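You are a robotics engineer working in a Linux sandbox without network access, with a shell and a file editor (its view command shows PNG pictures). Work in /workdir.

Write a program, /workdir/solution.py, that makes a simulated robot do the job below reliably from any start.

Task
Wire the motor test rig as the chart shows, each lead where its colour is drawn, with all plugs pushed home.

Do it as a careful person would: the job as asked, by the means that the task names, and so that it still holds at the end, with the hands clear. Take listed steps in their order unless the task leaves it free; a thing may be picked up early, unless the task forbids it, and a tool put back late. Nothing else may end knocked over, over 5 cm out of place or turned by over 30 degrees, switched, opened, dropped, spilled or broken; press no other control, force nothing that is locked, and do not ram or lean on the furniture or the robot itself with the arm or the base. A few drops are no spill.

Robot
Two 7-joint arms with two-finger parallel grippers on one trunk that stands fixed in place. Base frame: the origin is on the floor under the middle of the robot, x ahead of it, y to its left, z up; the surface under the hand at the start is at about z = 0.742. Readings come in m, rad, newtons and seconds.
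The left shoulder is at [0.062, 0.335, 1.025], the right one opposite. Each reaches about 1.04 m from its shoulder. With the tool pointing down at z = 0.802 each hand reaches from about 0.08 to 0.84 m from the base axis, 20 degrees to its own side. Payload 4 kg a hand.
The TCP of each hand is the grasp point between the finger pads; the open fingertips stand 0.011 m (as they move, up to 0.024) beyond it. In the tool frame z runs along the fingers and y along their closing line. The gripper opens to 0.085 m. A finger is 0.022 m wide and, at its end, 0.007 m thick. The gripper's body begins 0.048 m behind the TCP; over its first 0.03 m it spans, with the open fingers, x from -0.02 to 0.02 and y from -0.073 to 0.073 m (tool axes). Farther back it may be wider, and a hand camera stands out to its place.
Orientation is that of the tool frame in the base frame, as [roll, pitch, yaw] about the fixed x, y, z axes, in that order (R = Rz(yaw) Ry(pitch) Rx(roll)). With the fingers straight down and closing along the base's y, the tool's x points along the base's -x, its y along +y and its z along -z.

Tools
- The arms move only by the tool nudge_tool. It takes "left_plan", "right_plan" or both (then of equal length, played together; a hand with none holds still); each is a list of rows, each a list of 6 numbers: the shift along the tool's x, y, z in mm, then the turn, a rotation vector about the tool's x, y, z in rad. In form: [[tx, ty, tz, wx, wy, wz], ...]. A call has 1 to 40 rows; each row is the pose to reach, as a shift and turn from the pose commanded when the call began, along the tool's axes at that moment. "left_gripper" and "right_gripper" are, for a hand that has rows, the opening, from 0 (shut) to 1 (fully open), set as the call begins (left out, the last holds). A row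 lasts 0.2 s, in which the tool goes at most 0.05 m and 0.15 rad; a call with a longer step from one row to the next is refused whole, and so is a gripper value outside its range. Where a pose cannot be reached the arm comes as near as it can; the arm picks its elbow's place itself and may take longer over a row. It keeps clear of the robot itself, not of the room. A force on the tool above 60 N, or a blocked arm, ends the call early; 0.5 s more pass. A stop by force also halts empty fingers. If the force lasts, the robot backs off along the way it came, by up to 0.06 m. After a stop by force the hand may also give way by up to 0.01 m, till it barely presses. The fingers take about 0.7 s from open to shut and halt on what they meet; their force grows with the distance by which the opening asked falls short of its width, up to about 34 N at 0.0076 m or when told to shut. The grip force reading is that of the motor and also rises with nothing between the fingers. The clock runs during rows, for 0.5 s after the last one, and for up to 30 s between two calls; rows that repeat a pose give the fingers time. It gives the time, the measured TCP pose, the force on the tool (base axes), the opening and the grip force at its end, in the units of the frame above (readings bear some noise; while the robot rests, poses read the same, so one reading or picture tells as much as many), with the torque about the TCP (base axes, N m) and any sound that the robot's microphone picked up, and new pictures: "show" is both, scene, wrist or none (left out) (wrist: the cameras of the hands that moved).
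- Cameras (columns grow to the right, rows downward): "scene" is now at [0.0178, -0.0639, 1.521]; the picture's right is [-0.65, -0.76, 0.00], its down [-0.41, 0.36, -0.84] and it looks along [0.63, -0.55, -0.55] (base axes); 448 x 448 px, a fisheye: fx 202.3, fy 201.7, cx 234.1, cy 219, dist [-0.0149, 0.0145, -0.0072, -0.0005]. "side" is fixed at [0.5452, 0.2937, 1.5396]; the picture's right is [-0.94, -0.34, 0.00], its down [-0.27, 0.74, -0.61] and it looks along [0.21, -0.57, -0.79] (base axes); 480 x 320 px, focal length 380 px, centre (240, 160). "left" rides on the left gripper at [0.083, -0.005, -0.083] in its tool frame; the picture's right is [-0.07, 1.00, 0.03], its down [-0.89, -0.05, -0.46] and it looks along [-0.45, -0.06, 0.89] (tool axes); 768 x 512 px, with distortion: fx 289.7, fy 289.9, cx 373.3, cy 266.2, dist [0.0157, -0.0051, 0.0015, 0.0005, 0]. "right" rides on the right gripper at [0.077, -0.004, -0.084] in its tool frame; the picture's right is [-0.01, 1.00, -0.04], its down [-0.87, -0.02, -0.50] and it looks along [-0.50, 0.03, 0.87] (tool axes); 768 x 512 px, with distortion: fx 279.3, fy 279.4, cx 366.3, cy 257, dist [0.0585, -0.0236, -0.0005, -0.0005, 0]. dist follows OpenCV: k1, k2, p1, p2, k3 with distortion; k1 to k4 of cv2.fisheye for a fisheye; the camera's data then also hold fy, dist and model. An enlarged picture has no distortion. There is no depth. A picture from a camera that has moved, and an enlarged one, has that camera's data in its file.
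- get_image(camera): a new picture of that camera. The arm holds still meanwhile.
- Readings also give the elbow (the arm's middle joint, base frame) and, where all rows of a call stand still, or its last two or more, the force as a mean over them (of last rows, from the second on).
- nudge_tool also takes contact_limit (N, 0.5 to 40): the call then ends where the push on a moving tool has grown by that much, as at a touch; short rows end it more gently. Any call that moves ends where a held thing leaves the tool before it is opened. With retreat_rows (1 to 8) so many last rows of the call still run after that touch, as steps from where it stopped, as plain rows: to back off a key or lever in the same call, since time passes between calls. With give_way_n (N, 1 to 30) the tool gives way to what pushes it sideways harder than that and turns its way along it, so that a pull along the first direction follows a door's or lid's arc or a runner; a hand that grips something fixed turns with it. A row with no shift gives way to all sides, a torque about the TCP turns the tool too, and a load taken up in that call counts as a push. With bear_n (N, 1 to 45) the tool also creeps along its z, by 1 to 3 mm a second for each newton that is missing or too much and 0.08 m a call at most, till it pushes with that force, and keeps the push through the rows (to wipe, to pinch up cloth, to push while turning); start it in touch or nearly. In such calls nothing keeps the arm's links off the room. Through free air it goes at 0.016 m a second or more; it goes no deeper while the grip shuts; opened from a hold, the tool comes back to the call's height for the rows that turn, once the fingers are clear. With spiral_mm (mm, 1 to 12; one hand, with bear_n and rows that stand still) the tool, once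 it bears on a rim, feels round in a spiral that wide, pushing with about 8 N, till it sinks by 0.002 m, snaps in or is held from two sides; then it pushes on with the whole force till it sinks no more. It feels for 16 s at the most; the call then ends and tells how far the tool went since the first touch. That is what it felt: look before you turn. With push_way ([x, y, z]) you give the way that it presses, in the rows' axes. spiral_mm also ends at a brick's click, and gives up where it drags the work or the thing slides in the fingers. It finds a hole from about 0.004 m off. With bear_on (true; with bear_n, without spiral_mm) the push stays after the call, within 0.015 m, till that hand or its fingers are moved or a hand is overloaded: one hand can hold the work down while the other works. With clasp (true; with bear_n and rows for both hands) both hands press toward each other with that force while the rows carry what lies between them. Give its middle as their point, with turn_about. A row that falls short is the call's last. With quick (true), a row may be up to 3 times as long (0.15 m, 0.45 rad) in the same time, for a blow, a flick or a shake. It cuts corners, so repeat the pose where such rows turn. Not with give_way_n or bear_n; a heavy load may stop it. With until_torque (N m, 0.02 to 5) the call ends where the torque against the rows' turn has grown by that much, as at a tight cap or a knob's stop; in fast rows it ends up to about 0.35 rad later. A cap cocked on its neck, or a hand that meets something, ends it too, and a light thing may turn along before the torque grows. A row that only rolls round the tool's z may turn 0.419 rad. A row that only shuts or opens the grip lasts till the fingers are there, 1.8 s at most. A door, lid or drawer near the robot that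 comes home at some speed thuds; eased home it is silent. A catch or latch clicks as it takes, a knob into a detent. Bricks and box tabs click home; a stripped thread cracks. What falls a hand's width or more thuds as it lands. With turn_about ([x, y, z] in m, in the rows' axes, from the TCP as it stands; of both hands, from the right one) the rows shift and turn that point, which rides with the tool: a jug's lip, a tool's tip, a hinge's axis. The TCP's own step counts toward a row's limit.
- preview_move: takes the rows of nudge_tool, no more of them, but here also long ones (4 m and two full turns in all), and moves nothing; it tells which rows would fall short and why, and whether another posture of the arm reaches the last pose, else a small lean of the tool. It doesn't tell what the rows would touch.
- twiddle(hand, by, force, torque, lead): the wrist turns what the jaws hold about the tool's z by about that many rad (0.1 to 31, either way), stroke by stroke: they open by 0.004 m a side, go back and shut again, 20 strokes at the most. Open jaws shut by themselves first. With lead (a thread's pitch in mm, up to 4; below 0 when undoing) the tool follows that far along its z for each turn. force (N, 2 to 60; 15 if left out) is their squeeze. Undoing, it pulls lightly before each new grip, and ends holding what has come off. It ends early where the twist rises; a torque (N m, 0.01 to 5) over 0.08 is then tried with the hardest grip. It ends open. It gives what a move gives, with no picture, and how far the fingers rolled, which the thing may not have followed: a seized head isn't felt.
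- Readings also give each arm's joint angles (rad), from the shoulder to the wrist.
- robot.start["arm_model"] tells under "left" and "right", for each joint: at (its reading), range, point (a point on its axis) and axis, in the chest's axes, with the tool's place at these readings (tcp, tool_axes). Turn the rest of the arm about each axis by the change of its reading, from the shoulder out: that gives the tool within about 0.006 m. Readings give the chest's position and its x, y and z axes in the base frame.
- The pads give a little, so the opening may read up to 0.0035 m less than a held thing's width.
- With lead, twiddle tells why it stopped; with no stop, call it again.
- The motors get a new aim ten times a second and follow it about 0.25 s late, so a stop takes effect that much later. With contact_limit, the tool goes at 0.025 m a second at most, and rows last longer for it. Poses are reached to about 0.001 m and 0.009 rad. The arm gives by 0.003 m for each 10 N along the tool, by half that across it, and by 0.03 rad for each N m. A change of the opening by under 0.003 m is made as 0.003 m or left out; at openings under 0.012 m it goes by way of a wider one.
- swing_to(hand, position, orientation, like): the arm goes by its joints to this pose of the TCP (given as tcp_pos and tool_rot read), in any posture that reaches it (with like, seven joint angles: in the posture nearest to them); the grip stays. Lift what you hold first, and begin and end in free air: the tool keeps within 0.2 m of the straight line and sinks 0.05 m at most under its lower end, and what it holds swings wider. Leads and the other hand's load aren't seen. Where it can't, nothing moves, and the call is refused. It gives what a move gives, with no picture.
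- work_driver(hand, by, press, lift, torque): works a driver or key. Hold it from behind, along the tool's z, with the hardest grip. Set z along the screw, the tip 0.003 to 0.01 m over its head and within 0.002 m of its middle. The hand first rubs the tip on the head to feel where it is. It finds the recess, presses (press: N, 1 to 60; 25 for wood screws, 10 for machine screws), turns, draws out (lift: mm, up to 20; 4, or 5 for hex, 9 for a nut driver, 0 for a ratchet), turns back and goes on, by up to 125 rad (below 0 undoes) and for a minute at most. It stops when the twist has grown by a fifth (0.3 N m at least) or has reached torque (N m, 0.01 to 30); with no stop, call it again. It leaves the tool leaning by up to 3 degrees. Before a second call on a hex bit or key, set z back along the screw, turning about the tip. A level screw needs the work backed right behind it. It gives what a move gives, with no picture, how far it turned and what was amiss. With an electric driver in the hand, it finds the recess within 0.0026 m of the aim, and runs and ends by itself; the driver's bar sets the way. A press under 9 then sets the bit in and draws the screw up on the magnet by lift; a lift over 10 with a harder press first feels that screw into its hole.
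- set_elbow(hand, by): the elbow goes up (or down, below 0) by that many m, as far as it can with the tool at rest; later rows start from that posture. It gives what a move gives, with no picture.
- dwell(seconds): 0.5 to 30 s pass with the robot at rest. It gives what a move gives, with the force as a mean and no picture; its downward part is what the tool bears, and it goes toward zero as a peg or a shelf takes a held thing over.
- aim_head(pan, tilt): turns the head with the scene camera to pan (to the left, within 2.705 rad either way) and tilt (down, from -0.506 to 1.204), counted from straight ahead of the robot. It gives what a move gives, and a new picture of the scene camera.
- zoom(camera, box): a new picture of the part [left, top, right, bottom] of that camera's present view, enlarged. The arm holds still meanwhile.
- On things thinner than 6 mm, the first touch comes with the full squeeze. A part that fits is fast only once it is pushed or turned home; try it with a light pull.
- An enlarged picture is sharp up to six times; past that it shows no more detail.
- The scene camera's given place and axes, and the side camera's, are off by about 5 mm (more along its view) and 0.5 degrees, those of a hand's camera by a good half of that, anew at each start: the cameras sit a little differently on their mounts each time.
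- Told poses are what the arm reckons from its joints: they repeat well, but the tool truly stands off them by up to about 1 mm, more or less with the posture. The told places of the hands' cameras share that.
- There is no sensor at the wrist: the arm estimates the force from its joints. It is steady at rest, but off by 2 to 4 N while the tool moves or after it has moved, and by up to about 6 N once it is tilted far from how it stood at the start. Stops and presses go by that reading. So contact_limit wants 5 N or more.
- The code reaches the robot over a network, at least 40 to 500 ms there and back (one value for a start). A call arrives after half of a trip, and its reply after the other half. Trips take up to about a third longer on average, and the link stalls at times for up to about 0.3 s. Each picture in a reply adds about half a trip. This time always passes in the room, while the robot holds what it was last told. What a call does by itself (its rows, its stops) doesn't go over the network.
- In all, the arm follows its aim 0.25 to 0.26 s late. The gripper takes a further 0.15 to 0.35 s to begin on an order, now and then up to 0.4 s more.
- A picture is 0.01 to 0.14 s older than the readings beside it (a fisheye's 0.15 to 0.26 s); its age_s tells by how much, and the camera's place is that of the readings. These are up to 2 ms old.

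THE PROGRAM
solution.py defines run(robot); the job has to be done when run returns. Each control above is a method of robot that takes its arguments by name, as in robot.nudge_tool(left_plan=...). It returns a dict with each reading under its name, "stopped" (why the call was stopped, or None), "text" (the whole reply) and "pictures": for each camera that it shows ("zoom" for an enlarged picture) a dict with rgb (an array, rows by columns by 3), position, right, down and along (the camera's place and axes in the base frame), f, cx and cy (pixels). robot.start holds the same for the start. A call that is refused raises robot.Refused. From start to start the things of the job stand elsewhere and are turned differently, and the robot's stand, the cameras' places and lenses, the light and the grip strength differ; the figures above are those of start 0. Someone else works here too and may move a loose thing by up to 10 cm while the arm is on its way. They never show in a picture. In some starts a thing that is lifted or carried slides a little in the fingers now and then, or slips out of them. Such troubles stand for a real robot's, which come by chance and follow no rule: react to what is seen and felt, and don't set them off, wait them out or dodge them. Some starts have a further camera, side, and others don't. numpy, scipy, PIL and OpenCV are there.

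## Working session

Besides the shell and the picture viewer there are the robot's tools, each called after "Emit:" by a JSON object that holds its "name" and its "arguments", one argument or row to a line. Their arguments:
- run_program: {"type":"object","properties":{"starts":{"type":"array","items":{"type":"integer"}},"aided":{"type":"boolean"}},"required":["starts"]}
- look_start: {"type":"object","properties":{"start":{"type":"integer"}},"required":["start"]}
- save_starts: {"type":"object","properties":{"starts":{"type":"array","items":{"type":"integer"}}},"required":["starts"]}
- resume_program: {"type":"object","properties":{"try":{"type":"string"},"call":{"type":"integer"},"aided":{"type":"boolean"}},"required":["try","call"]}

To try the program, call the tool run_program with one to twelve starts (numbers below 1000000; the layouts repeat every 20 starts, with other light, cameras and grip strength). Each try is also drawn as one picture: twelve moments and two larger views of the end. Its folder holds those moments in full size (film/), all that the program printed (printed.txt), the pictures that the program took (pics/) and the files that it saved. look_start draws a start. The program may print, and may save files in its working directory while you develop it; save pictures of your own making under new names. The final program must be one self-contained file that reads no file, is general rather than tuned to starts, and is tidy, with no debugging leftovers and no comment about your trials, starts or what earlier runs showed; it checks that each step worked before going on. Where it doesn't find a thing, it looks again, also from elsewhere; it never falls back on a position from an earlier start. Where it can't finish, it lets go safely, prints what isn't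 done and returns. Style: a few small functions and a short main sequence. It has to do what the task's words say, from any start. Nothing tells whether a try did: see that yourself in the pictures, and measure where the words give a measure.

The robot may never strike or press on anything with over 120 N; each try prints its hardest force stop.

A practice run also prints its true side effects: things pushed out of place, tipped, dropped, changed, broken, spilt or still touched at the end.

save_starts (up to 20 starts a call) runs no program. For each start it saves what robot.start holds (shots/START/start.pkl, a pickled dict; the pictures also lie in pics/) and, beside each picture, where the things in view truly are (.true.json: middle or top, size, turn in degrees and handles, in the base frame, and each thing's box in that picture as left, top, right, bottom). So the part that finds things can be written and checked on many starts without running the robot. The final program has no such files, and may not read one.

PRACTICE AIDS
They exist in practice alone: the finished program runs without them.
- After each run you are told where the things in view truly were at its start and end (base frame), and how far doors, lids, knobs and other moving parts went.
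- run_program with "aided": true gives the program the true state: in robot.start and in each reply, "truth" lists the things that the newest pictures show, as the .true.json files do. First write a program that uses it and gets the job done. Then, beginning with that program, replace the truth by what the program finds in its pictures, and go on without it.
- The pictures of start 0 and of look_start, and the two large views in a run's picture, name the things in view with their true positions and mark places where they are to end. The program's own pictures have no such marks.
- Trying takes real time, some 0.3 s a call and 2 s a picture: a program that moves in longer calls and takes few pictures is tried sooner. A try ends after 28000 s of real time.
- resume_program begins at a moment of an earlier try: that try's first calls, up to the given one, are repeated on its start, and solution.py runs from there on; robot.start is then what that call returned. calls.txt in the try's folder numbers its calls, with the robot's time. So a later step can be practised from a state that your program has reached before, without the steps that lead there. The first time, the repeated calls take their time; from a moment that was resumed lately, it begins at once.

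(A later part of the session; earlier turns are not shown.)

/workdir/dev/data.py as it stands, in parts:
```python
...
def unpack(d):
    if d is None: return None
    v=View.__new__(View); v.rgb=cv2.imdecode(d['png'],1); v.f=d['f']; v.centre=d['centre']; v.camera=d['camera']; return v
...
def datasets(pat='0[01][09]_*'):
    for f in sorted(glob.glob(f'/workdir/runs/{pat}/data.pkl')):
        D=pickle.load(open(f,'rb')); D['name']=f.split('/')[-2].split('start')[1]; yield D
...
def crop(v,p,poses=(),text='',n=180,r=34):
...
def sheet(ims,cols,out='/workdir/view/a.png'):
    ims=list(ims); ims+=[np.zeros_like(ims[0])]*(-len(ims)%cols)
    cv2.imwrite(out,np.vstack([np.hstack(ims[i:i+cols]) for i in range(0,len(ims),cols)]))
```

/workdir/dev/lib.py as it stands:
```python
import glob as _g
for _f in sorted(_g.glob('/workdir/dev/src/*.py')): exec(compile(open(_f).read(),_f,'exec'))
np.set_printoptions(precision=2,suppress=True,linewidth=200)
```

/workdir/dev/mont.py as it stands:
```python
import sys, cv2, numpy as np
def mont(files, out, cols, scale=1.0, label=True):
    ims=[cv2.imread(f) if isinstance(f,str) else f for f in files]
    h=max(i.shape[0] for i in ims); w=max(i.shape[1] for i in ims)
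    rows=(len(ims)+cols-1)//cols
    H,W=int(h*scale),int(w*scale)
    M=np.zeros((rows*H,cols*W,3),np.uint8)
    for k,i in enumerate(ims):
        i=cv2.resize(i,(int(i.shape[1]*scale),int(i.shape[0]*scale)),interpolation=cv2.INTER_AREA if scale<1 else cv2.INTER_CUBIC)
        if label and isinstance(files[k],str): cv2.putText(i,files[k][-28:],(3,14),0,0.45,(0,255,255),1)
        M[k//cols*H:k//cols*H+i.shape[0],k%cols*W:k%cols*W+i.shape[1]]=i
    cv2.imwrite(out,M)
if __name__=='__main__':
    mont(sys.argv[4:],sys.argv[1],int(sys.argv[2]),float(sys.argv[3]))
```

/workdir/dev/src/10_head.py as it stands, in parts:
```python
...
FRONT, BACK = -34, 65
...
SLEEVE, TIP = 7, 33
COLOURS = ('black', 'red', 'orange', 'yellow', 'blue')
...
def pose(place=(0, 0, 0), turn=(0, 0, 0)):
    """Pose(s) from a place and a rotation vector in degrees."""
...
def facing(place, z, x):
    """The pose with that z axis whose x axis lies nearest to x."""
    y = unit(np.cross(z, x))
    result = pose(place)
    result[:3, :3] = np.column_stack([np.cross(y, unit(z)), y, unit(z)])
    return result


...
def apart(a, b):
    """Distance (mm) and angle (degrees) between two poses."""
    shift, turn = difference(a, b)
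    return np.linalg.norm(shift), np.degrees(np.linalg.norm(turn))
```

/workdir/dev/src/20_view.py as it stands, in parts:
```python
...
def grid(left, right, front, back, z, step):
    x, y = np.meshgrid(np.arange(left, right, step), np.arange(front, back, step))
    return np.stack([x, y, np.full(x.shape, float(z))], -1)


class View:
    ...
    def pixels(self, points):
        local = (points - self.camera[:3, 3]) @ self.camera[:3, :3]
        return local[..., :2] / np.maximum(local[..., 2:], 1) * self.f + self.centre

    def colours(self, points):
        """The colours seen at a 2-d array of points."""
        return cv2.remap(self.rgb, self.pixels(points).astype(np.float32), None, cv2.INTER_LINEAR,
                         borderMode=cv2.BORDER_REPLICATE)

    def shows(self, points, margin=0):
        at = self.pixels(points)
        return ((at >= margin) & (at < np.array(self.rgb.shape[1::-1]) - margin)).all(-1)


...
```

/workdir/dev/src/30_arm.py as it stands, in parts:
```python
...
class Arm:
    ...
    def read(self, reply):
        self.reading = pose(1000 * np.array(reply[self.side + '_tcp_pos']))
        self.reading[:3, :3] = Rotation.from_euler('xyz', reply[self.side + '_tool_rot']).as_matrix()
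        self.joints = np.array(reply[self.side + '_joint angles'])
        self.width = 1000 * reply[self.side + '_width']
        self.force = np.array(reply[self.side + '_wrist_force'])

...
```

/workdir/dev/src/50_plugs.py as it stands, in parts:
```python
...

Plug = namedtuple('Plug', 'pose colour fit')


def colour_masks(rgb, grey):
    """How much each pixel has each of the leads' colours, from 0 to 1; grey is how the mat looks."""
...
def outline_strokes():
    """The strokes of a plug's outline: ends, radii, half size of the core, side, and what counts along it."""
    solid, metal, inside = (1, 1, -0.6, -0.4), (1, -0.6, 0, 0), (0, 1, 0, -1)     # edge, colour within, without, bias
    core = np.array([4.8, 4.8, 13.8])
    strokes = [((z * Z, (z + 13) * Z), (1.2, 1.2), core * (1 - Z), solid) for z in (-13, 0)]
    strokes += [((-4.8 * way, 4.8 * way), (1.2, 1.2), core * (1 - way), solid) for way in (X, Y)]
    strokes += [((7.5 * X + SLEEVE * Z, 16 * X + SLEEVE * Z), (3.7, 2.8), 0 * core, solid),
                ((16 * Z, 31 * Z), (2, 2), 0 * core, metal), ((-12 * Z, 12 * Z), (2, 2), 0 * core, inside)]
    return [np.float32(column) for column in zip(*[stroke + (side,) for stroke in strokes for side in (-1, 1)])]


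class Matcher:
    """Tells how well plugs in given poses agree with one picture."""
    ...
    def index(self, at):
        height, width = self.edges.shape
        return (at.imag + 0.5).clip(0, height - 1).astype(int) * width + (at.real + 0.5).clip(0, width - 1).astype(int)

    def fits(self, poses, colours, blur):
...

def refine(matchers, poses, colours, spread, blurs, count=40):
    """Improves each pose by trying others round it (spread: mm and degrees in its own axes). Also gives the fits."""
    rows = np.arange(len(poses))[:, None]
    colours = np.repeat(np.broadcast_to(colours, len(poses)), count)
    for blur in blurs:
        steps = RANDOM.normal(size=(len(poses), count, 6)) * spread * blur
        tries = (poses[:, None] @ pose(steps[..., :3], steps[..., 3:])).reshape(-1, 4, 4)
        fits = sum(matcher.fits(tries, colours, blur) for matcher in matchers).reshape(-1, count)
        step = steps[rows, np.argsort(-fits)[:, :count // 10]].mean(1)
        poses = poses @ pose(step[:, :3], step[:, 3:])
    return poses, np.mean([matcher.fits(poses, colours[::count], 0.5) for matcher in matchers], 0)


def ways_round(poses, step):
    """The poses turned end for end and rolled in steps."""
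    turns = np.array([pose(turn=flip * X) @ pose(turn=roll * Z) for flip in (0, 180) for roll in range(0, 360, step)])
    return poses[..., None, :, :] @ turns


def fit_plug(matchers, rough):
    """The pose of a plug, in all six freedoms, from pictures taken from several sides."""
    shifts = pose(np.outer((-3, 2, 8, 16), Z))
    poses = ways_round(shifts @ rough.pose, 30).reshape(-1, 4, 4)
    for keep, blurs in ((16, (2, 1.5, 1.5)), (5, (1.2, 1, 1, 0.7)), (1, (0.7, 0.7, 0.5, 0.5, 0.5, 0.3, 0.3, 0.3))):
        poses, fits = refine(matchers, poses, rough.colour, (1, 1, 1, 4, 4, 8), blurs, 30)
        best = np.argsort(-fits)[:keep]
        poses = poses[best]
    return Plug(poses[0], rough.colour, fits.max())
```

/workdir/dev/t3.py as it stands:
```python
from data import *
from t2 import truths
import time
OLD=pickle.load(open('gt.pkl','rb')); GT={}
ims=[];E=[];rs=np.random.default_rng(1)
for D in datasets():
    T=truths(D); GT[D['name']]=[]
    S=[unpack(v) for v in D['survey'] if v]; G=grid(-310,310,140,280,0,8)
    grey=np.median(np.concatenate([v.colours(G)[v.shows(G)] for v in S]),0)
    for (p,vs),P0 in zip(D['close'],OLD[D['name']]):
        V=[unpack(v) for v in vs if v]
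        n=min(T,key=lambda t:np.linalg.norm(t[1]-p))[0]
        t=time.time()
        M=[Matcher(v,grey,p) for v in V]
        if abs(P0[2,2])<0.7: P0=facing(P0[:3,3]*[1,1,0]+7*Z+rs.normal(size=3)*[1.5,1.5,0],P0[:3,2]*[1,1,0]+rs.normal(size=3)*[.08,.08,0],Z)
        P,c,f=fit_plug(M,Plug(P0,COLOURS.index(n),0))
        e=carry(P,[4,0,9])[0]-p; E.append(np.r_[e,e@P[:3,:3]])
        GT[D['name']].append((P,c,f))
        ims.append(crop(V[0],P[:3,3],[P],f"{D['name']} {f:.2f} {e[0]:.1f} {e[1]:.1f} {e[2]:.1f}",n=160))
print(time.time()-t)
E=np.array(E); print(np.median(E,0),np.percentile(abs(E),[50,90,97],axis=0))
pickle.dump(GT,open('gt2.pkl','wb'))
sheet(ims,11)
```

View /workdir/view/a.png

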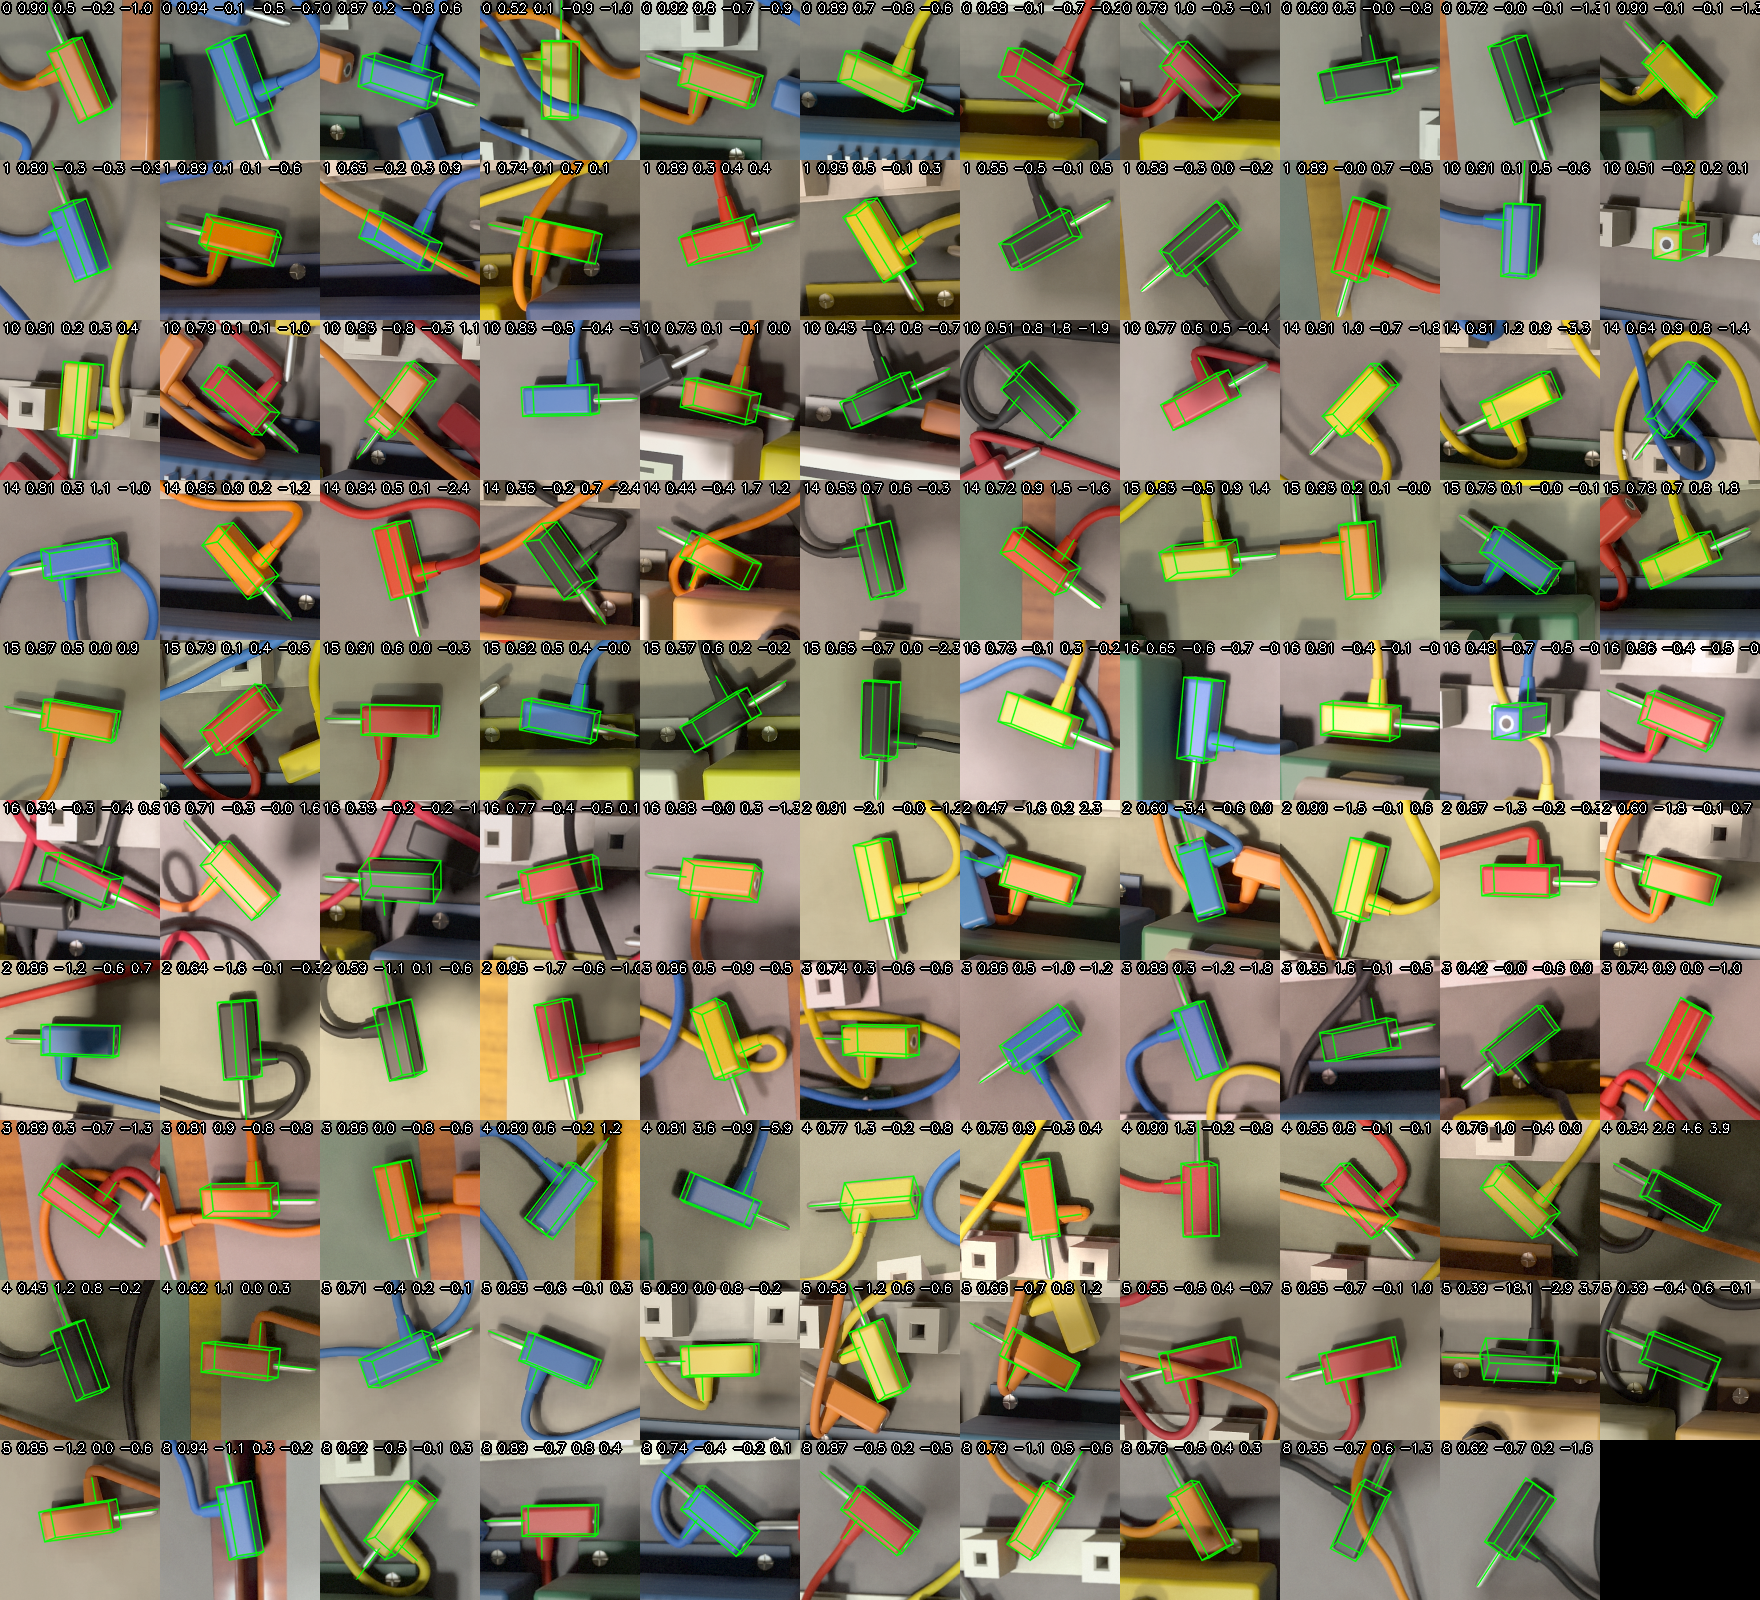

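```bash
cd /workdir/dev && cat > t5.py <<'E'
from data import *
import lib
GT=pickle.load(open('gt2.pkl','rb')); C=[]
for D in datasets():
    S=[unpack(v) for v in D['survey'] if v]; G=grid(-310,310,140,280,0,8)
    grey=np.median(np.concatenate([v.colours(G)[v.shows(G)] for v in S]),0)
    for (p,vs),(P,c,f) in zip(D['close'],GT[D['name']]):
        if f>0.88 and len(C)<16: C.append(([Matcher(unpack(v),grey,p) for v in vs if v],P,c))
def score():
    R=[refine(M,P[None],c,(1,1,1,4,4,12),(.5,.5,.3,.3,.3,.3),60) for M,P,c in C]
    return np.mean([np.mean([m.fits(r[0],c,0.3) for m in M]) for r,(M,P,c) in zip(R,C)]).round(3)
e0=Matcher.ends.copy(); r0=Matcher.radii.copy()
for s in (6.5,7,7.5,8,8.5):
    Matcher.ends=e0.copy(); Matcher.ends[8:10,:,2]=s; print('sleeve',s,score())
Matcher.ends=e0.copy()
for name,sl in (('long',slice(0,4)),('end',slice(4,8)),('sleeve',slice(8,10)),('pin',slice(10,12))):
    o=[]
    for d in (-0.4,-0.2,0,0.2,0.4):
        Matcher.radii=r0.copy(); Matcher.radii[sl]+=d; o.append(score())
    print(name,np.array(o)*100)
E
python3 t5.py
```

```text
sleeve 6.5 0.781
sleeve 7 0.807
sleeve 7.5 0.785
sleeve 8 0.746
sleeve 8.5 0.695
long [79.  80.5 80.2 77.4 72. ]
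end [80.5 81.2 80.3 78.1 75.2]
sleeve [77.  79.  80.5 80.5 78.9]
pin [82.1 81.8 80.5 78.  76.8]
```

```bash
cd /workdir/dev && python3 - <<'E'
p='/workdir/dev/src/50_plugs.py'; s=open(p).read()
s=s.replace("(1.2, 1.2)","(1.1, 1.1)").replace("(3.7, 2.8)","(3.8, 2.9)").replace("((16 * Z, 31 * Z), (2, 2)","((16 * Z, 31 * Z), (1.7, 1.7)")
s+='''def blobs(matcher, area, count):
    """Places and colours of the patches that are most like a plug's body in size."""
    shown = matcher.view.shows(area, 10)
    at = matcher.view.pixels(area).astype(np.float32)
    for colour, mask in enumerate(matcher.masks):
        mask = cv2.remap(mask, at, None, cv2.INTER_LINEAR, borderMode=cv2.BORDER_REPLICATE)
        mask = cv2.morphologyEx(mask, cv2.MORPH_OPEN, cv2.getStructuringElement(cv2.MORPH_ELLIPSE, (7, 7)))
        strength = (cv2.GaussianBlur(mask, None, 3.5) - cv2.GaussianBlur(mask, None, 11)) * shown
        peaks = (strength == cv2.dilate(strength, np.ones((7, 7)))) & (strength > 0.05)
        for place in area[peaks][np.argsort(-strength[peaks])[:count if colour else 3 * count]]:
            yield place, colour


def lying_plugs(matcher, area):
    """What looks like lying plugs in a picture from above, on a grid of 1 mm at the height of their middles."""
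    places, colours = map(np.array, zip(*blobs(matcher, area, 14)))
    turns = pose(turn=np.arange(0, 180, 15)[:, None] * Z) @ facing(0 * Z, X, Z)
    shifts = pose([(0, aside, along) for aside in (-3, 0, 3) for along in (-8, -4, 0, 4, 8)])
    poses = pose(places)
    for variants, blurs in (((turns[:, None] @ shifts).reshape(-1, 4, 4), (1.5, 1)), (ways_round(np.eye(4), 30), (1, 0.7, 0.5))):
        tries = poses[:, None] @ variants
        fits = matcher.fits(tries.reshape(-1, 4, 4), np.repeat(colours, len(variants)), blurs[0])
        fits = fits.reshape(len(poses), -1) - (tries[..., 2, 0] < -0.2)
        poses, fits = refine([matcher], tries[range(len(poses)), fits.argmax(1)], colours, (1, 1, 0, 0, 0, 4), blurs, 30)
    return list(map(Plug, poses, colours, fits))


def distinct(plugs):
    """The best of each group of plugs that fill the same place."""
    kept = []
    for plug in sorted(plugs, key=lambda plug: -plug.fit):
        if all(apart(plug.pose, other.pose)[0] > (20 if plug.colour == other.colour else 10) for other in kept):
            kept.append(plug)
    return kept


'''
s=s.replace('''(spread: mm and degrees in its own axes). Also gives the fits."""''','''(spread: mm and degrees). Also gives the fits."""''')
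s=s.replace("tries = (poses[:, None] @ pose(steps[..., :3], steps[..., 3:])).reshape(-1, 4, 4)","tries = nudged(poses[:, None], steps).reshape(-1, 4, 4)")
s=s.replace("""        step = steps[rows, np.argsort(-fits)[:, :count // 10]].mean(1)
        poses = poses @ pose(step[:, :3], step[:, 3:])
""","""        poses = nudged(poses, steps[rows, np.argsort(-fits)[:, :count // 10]].mean(1))
""")
s=s.replace("size=(len(poses), count, 6)","size=(len(poses), count, 7)")
s=s.replace("def refine(",'''def nudged(poses, steps):
    """Poses shifted (three numbers), turned about the outer axes (three) and rolled about their own z (one)."""
    result = pose(turn=steps[..., 3:6]) @ poses @ pose(turn=steps[..., 6:] * Z)
    result[..., :3, 3] = poses[..., :3, 3] + steps[..., :3]
    return result


def refine(''')
s=s.replace("(1, 1, 1, 4, 4, 8)","(0.8, 0.8, 1.5, 5, 5, 3, 12)").replace("(1, 1, 0, 0, 0, 4)","(1, 1, 0, 0, 0, 4, 0)")
open(p,'w').write(s)
E
cat > t6.py <<'E'
from data import *
import time
GT=pickle.load(open('gt2.pkl','rb')); ims=[]
for D in datasets():
    S=[unpack(v) for v in D['survey'] if v]; G=grid(-310,310,140,280,0,8); F=[]; t0=time.time()
    for v,x in zip(S,(-240,0,240)):
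        grey=np.median(v.colours(G)[v.shows(G)],0)
        A=grid(x-150,x+150,-60,350,7,1); A[(abs(A[...,0])<250)&(A[...,1]>FRONT)&(A[...,1]<BACK),2]=46
        F+=[(p,v) for p in lying_plugs(Matcher(v,grey,np.array([x,150,0])),A) if p.fit>0.15]
    t0=time.time()-t0
    K=distinct([p for p,v in F]); out=[];used=set()
    for P,c,f in GT[D['name']]:
        m=[(k.fit,i) for i,k in enumerate(K) if np.linalg.norm((k.pose-P)[:2,3])<9]
        used|={i for f,i in m}
        if m: k=K[max(m)[1]]; out.append(f"{COLOURS[c][:3]}{'' if c==k.colour else '!COL'} {k.fit:.2f}{'F' if k.pose[:3,2]@P[:3,2]<0.9 else ''}")
        else: out.append(f'{COLOURS[c][:3]} MISS{P[:3,3].round()}')
    print(D['name'],round(t0,1),' '.join(out))
    for i,k in enumerate(K):
        if i not in used and k.fit>0.25: ims.append((k.fit,crop([v for p,v in F if p is k][0],k.pose[:3,3],[k.pose],f"{D['name']} {COLOURS[k.colour]} {k.fit:.2f}",n=150)))
print(len(ims)); sheet([i for f,i in sorted(ims,key=lambda k:-k[0])[:48]],12)
E
python3 t3.py; python3 t6.py
```

```text
0.3789045810699463
[-0.02  0.03 -0.4  -0.08 -0.36  0.2 ] [[0.48 0.39 0.67 0.35 0.65 0.48]
 [1.43 0.95 1.74 1.17 1.79 1.15]
 [2.39 1.21 2.5  2.13 3.08 1.44]]
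0 0.6 ora 0.83 blu 0.63 blu 0.65 yel 0.35 ora 0.75 yel 0.63 red 0.66 red 0.60 bla 0.44 bla MISS[-292.   82.    5.]
1 0.6 yel 0.58 blu 0.76 ora 0.63 blu 0.46 ora 0.53 red 0.77 yel 0.57 bla 0.59 bla 0.61 red 0.69
10 0.6 blu 0.82 yel MISS[124. 122.  37.] yel 0.68 red MISS[20. 84.  6.] ora 0.54 blu 0.78 ora 0.62 bla MISS[-203.   80.    9.] bla 0.20 red 0.67
14 0.6 yel 0.70 yel 0.60 blu 0.59 blu 0.79 ora 0.66 red 0.65 bla MISS[-88.  91.   8.] ora 0.46 bla 0.34 red 0.70
15 0.6 yel 0.64 ora 0.77 blu 0.57 yel 0.68 ora 0.77 red 0.61 red 0.79 blu 0.66 bla 0.28 bla 0.50
16 0.6 yel 0.58 blu 0.49 yel MISS[173.  75.   7.] blu MISS[176. 122.  37.] red 0.78 bla MISS[-20.  99.   7.] ora 0.73 bla MISS[-39.  86.   8.] red 0.81 ora 0.84
2 0.6 yel 0.45 ora MISS[194.  87.   7.] blu 0.44 yel 0.75 red 0.91 ora 0.57 blu 0.70 bla 0.70 bla MISS[-242.  208.    6.] red 0.73
3 0.6 yel 0.57 yel MISS[241.  98.   7.] blu 0.84 blu 0.79 bla MISS[-6. 86.  2.] bla 0.31 red 0.66 red 0.70 ora 0.54 ora 0.73
4 0.4 blu MISS[317. 146.   2.] blu MISS[284.  71.   5.] yel MISS[164. 168.   5.] ora 0.53 red 0.75 red 0.34 yel 0.47 bla 0.32 bla MISS[-237.  225.    6.] ora 0.66
5 0.6 blu 0.69 blu 0.77 yel 0.51 yel 0.45 ora 0.46 red 0.25 red 0.76 bla 0.34F bla 0.21 ora 0.79
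8 0.6 blu 0.82 yel 0.62 red 0.78 blu 0.58 red 0.70 ora 0.63 ora 0.55 bla 0.31 bla 0.58
323
```

View /workdir/view/a.png

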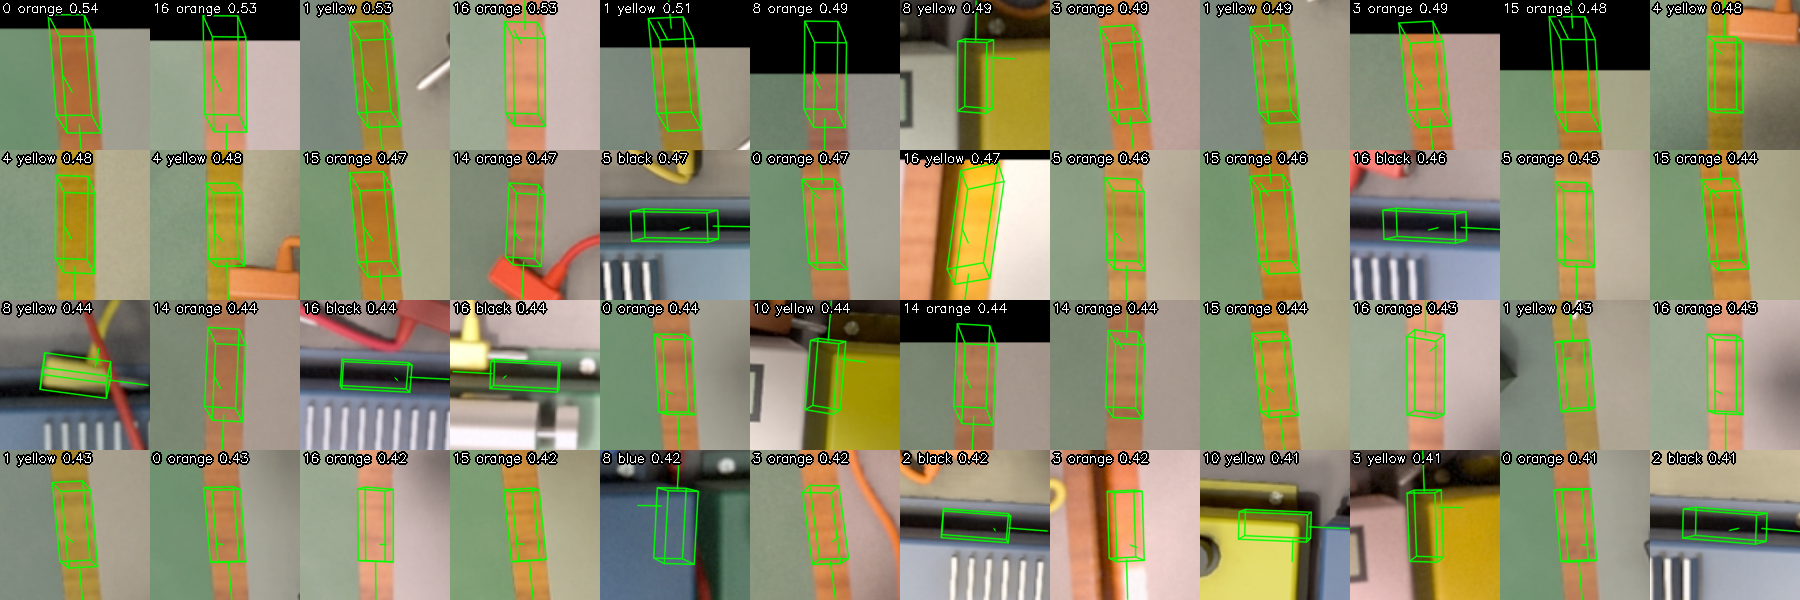

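```bash
cd /workdir/dev && python3 - <<'E'
p='/workdir/dev/src/50_plugs.py'; s=open(p).read()
a=s.index("def blobs("); b=s.index("def distinct(")
s=s[:a]+'''def patches(matcher, area):
    """Places and colours where a picture shows a patch that is wider than a cord; area is a grid of 1 mm."""
    at = matcher.view.pixels(area).astype(np.float32)
    found = []
    for mask in matcher.masks:
        mask = cv2.remap(mask, at, None, cv2.INTER_LINEAR)
        mask = cv2.medianBlur(np.uint8(255 * mask), 9) / 255
        found.append((mask > 0.2) & (mask > cv2.erode(mask, np.ones((23, 23))) + 0.15))
    colours, rows, columns = np.nonzero((np.array(found) & matcher.view.shows(area, 10))[:, ::4, ::4])
    return area[4 * rows, 4 * columns], colours


def best_variants(matcher, poses, colours, variants, blur):
    """For each pose the variant that fits best without its sleeve in the ground, and the fit."""
    tries = poses[:, None] @ variants
    fits = matcher.fits(tries.reshape(-1, 4, 4), np.repeat(colours, len(variants)), blur).reshape(len(poses), -1)
    fits -= tries[..., 2, 0] < -0.2
    return tries[range(len(poses)), fits.argmax(1)], fits.max(1)


def lying_plugs(matcher, area):
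    """What looks like lying plugs in a picture from above, on a grid at the height of their middles."""
    places, colours = patches(matcher, area)
    level = pose(turn=np.arange(0, 180, 18)[:, None] * Z) @ facing(0 * Z, X, Z)
    poses, fits = best_variants(matcher, pose(places), colours, level, 2)
    for keep, blur in ((60, 1.5), (25, 1), (10, 0.5)):
        order = np.argsort(-fits)
        best = np.concatenate([order[colours[order] == colour][:keep * (1 if colour else 4)] for colour in range(5)])
        poses, colours = poses[best], colours[best]
        poses, fits = refine([matcher], poses, colours, (1, 1, 0, 0, 0, 4, 0), [blur], 20)
        poses, fits = best_variants(matcher, poses, colours, ways_round(np.eye(4), 45), 0.5)
    return list(map(Plug, poses, colours, fits))


'''+s[b:]
a=s.index("    solid, metal, inside"); b=s.index("    return [np.float32(column)")
s=s[:a]+'''    flank, end, sleeve, pin, inside = STROKE_WEIGHTS
    core = np.array([4.8, 4.8, 13.8])
    strokes = [((z * Z, (z + 13) * Z), (1.1, 1.1), core * (1 - Z), flank) for z in (-13, 0)]
    strokes += [((-4.8 * way, 4.8 * way), (1.1, 1.1), core * (1 - way), end) for way in (X, Y)]
    strokes += [((7.5 * X + SLEEVE * Z, 16 * X + SLEEVE * Z), (3.8, 2.9), 0 * core, sleeve),
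                ((16 * Z, 31 * Z), (1.7, 1.7), 0 * core, pin), ((-12 * Z, 12 * Z), (2, 2), 0 * core, inside)]
'''+s[b:]
s=s.replace("""'pose colour fit')
""","""'pose colour fit')
# What counts for each part of a plug's outline: an edge along it, the colour within, the colour without, a bias.
STROKE_WEIGHTS = (0.7, 0.5, -0.4, -0.3), (1.6, 1.2, -1.2, -0.4), (1.2, 1, -0.6, -0.4), (1.3, -0.6, 0, 0), (0, 0.7, 0, -0.7)
""")
open(p,'w').write(s)
E
python3 t6.py; cp ../view/a.png ../view/b.png; python3 t3.py
```

```text
0 1.0 ora 0.75 blu 0.58 blu 0.55 yel 0.17 ora 0.69 yel 0.45 red 0.61 red 0.55 bla 0.38 bla MISS[-292.   82.    5.]
1 0.9 yel 0.52 blu 0.53 ora 0.54 blu 0.18F ora 0.51 red 0.73 yel 0.49 bla 0.54 bla 0.58 red 0.65
10 0.9 blu 0.75 yel MISS[124. 122.  37.] yel 0.59 red 0.22 ora 0.45 blu 0.72 ora 0.50 bla MISS[-203.   80.    9.] bla 0.17 red 0.59
14 0.9 yel 0.62 yel 0.50 blu 0.48 blu 0.70 ora 0.58 red 0.51 bla MISS[-88.  91.   8.] ora 0.39 bla 0.23 red 0.63
15 0.8 yel 0.57 ora 0.70 blu 0.45 yel 0.60 ora 0.74 red 0.51 red 0.73 blu 0.63 bla MISS[-142.   77.    9.] bla 0.33
16 0.9 yel 0.52 blu 0.51 yel MISS[173.  75.   7.] blu MISS[176. 122.  37.] red 0.72 bla MISS[-20.  99.   7.] ora 0.69 bla MISS[-39.  86.   8.] red 0.76 ora 0.81
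2 0.9 yel 0.46 ora MISS[194.  87.   7.] blu 0.33 yel 0.67 red 0.83 ora 0.44 blu 0.68 bla 0.58 bla MISS[-242.  208.    6.] red 0.66
3 0.8 yel 0.49 yel MISS[241.  98.   7.] blu 0.74 blu 0.72 bla MISS[-6. 86.  2.] bla 0.24 red 0.59 red 0.64 ora 0.48 ora 0.60
4 0.7 blu MISS[317. 146.   2.] blu MISS[284.  71.   5.] yel MISS[164. 168.   5.] ora 0.36 red 0.65 red 0.20 yel 0.46 bla 0.29 bla MISS[-237.  225.    6.] ora 0.60
5 0.9 blu 0.61 blu 0.68 yel 0.44 yel 0.38 ora 0.50 red 0.44 red 0.70 bla 0.24F bla 0.16 ora 0.71
8 0.9 blu 0.75 yel 0.53 red 0.71 blu 0.46 red 0.65 ora 0.51 ora 0.41 bla 0.26 bla 0.54
43
0.4489896297454834
[-0.08  0.02 -0.37 -0.06 -0.39  0.2 ] [[0.53 0.35 0.67 0.38 0.69 0.43]
 [1.41 0.85 1.58 1.28 1.58 1.15]
 [2.15 1.32 2.92 2.3  2.76 1.89]]
```

View /workdir/view/b.png

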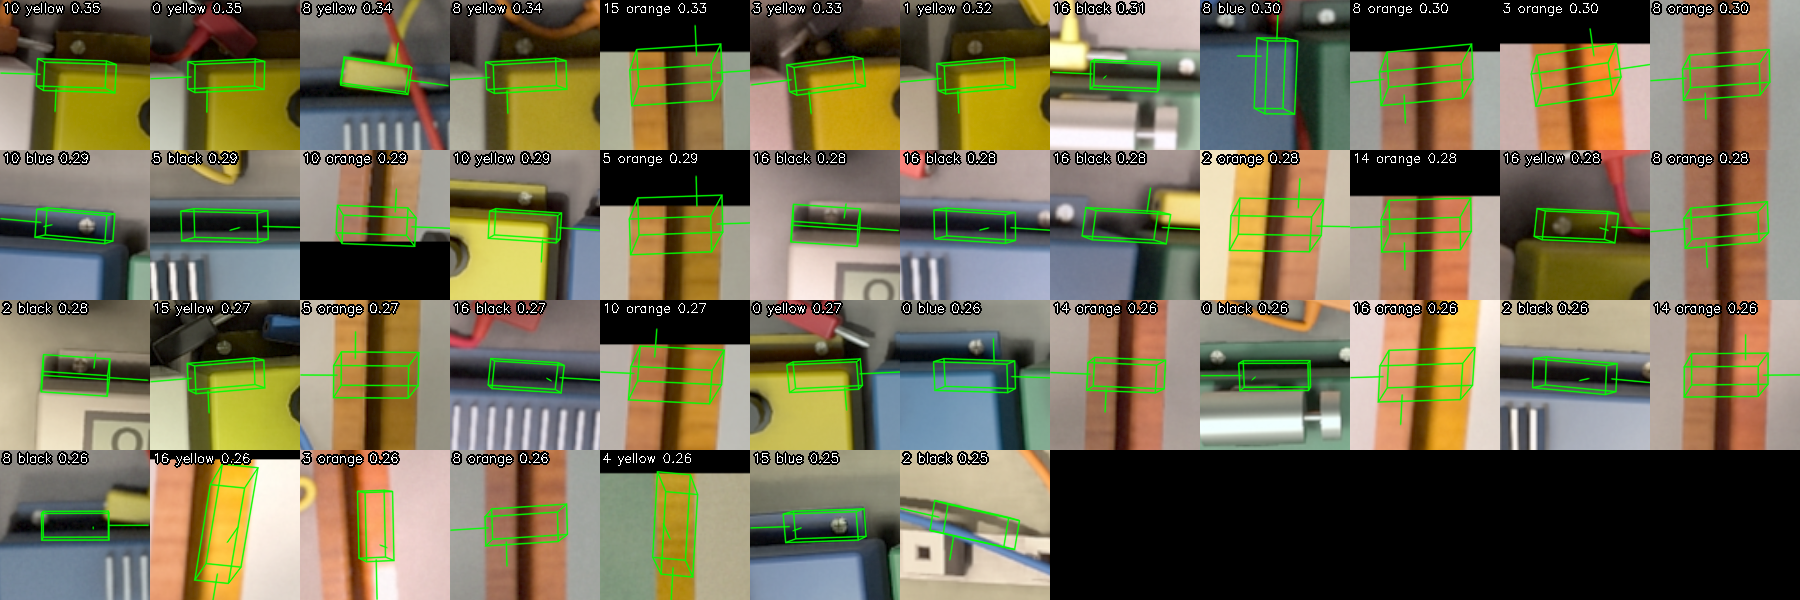

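```bash
cd /workdir/dev && cat > t7.py <<'E'
from data import *
GT=pickle.load(open('gt2.pkl','rb')); ims=[]
W={'0':[9],'10':[3,7],'14':[6],'15':[8],'16':[2,5,7],'2':[1,8],'3':[1,4],'4':[8],'5':[8]}
for D in datasets():
    S=[unpack(v) for v in D['survey'] if v]; G=grid(-310,310,140,280,0,8)
    for i in W.get(D['name'],[]):
        P,c,f=GT[D['name']][i]
        v=min(S,key=lambda v:abs(v.camera[0,3]-P[0,3])); grey=np.median(v.colours(G)[v.shows(G)],0)
        M=Matcher(v,grey,P[:3,3]); Q,f=refine([M],P[None],c,(1,1,0,0,0,3,0),(1,.5,.5))
        a=crop(v,P[:3,3],text=f"{D['name']} {f[0]:.2f}",n=135,r=30); rgb=v.rgb
        v.rgb=np.uint8(255*np.dstack([M.masks[c]]*3)); b=crop(v,P[:3,3],[Q[0]],n=135,r=30)
        e=M.edges; v.rgb=cv2.cvtColor(np.uint8(np.dstack([np.angle(e)%(2*np.pi)*90/np.pi,0*e.real+255,255*abs(e)**1.4])),cv2.COLOR_HSV2RGB); d=crop(v,P[:3,3],n=135,r=30); v.rgb=rgb
        ims.append(np.vstack([a,b,d]))
sheet(ims,14)
E
python3 t7.py
```

```text
(no output)
```

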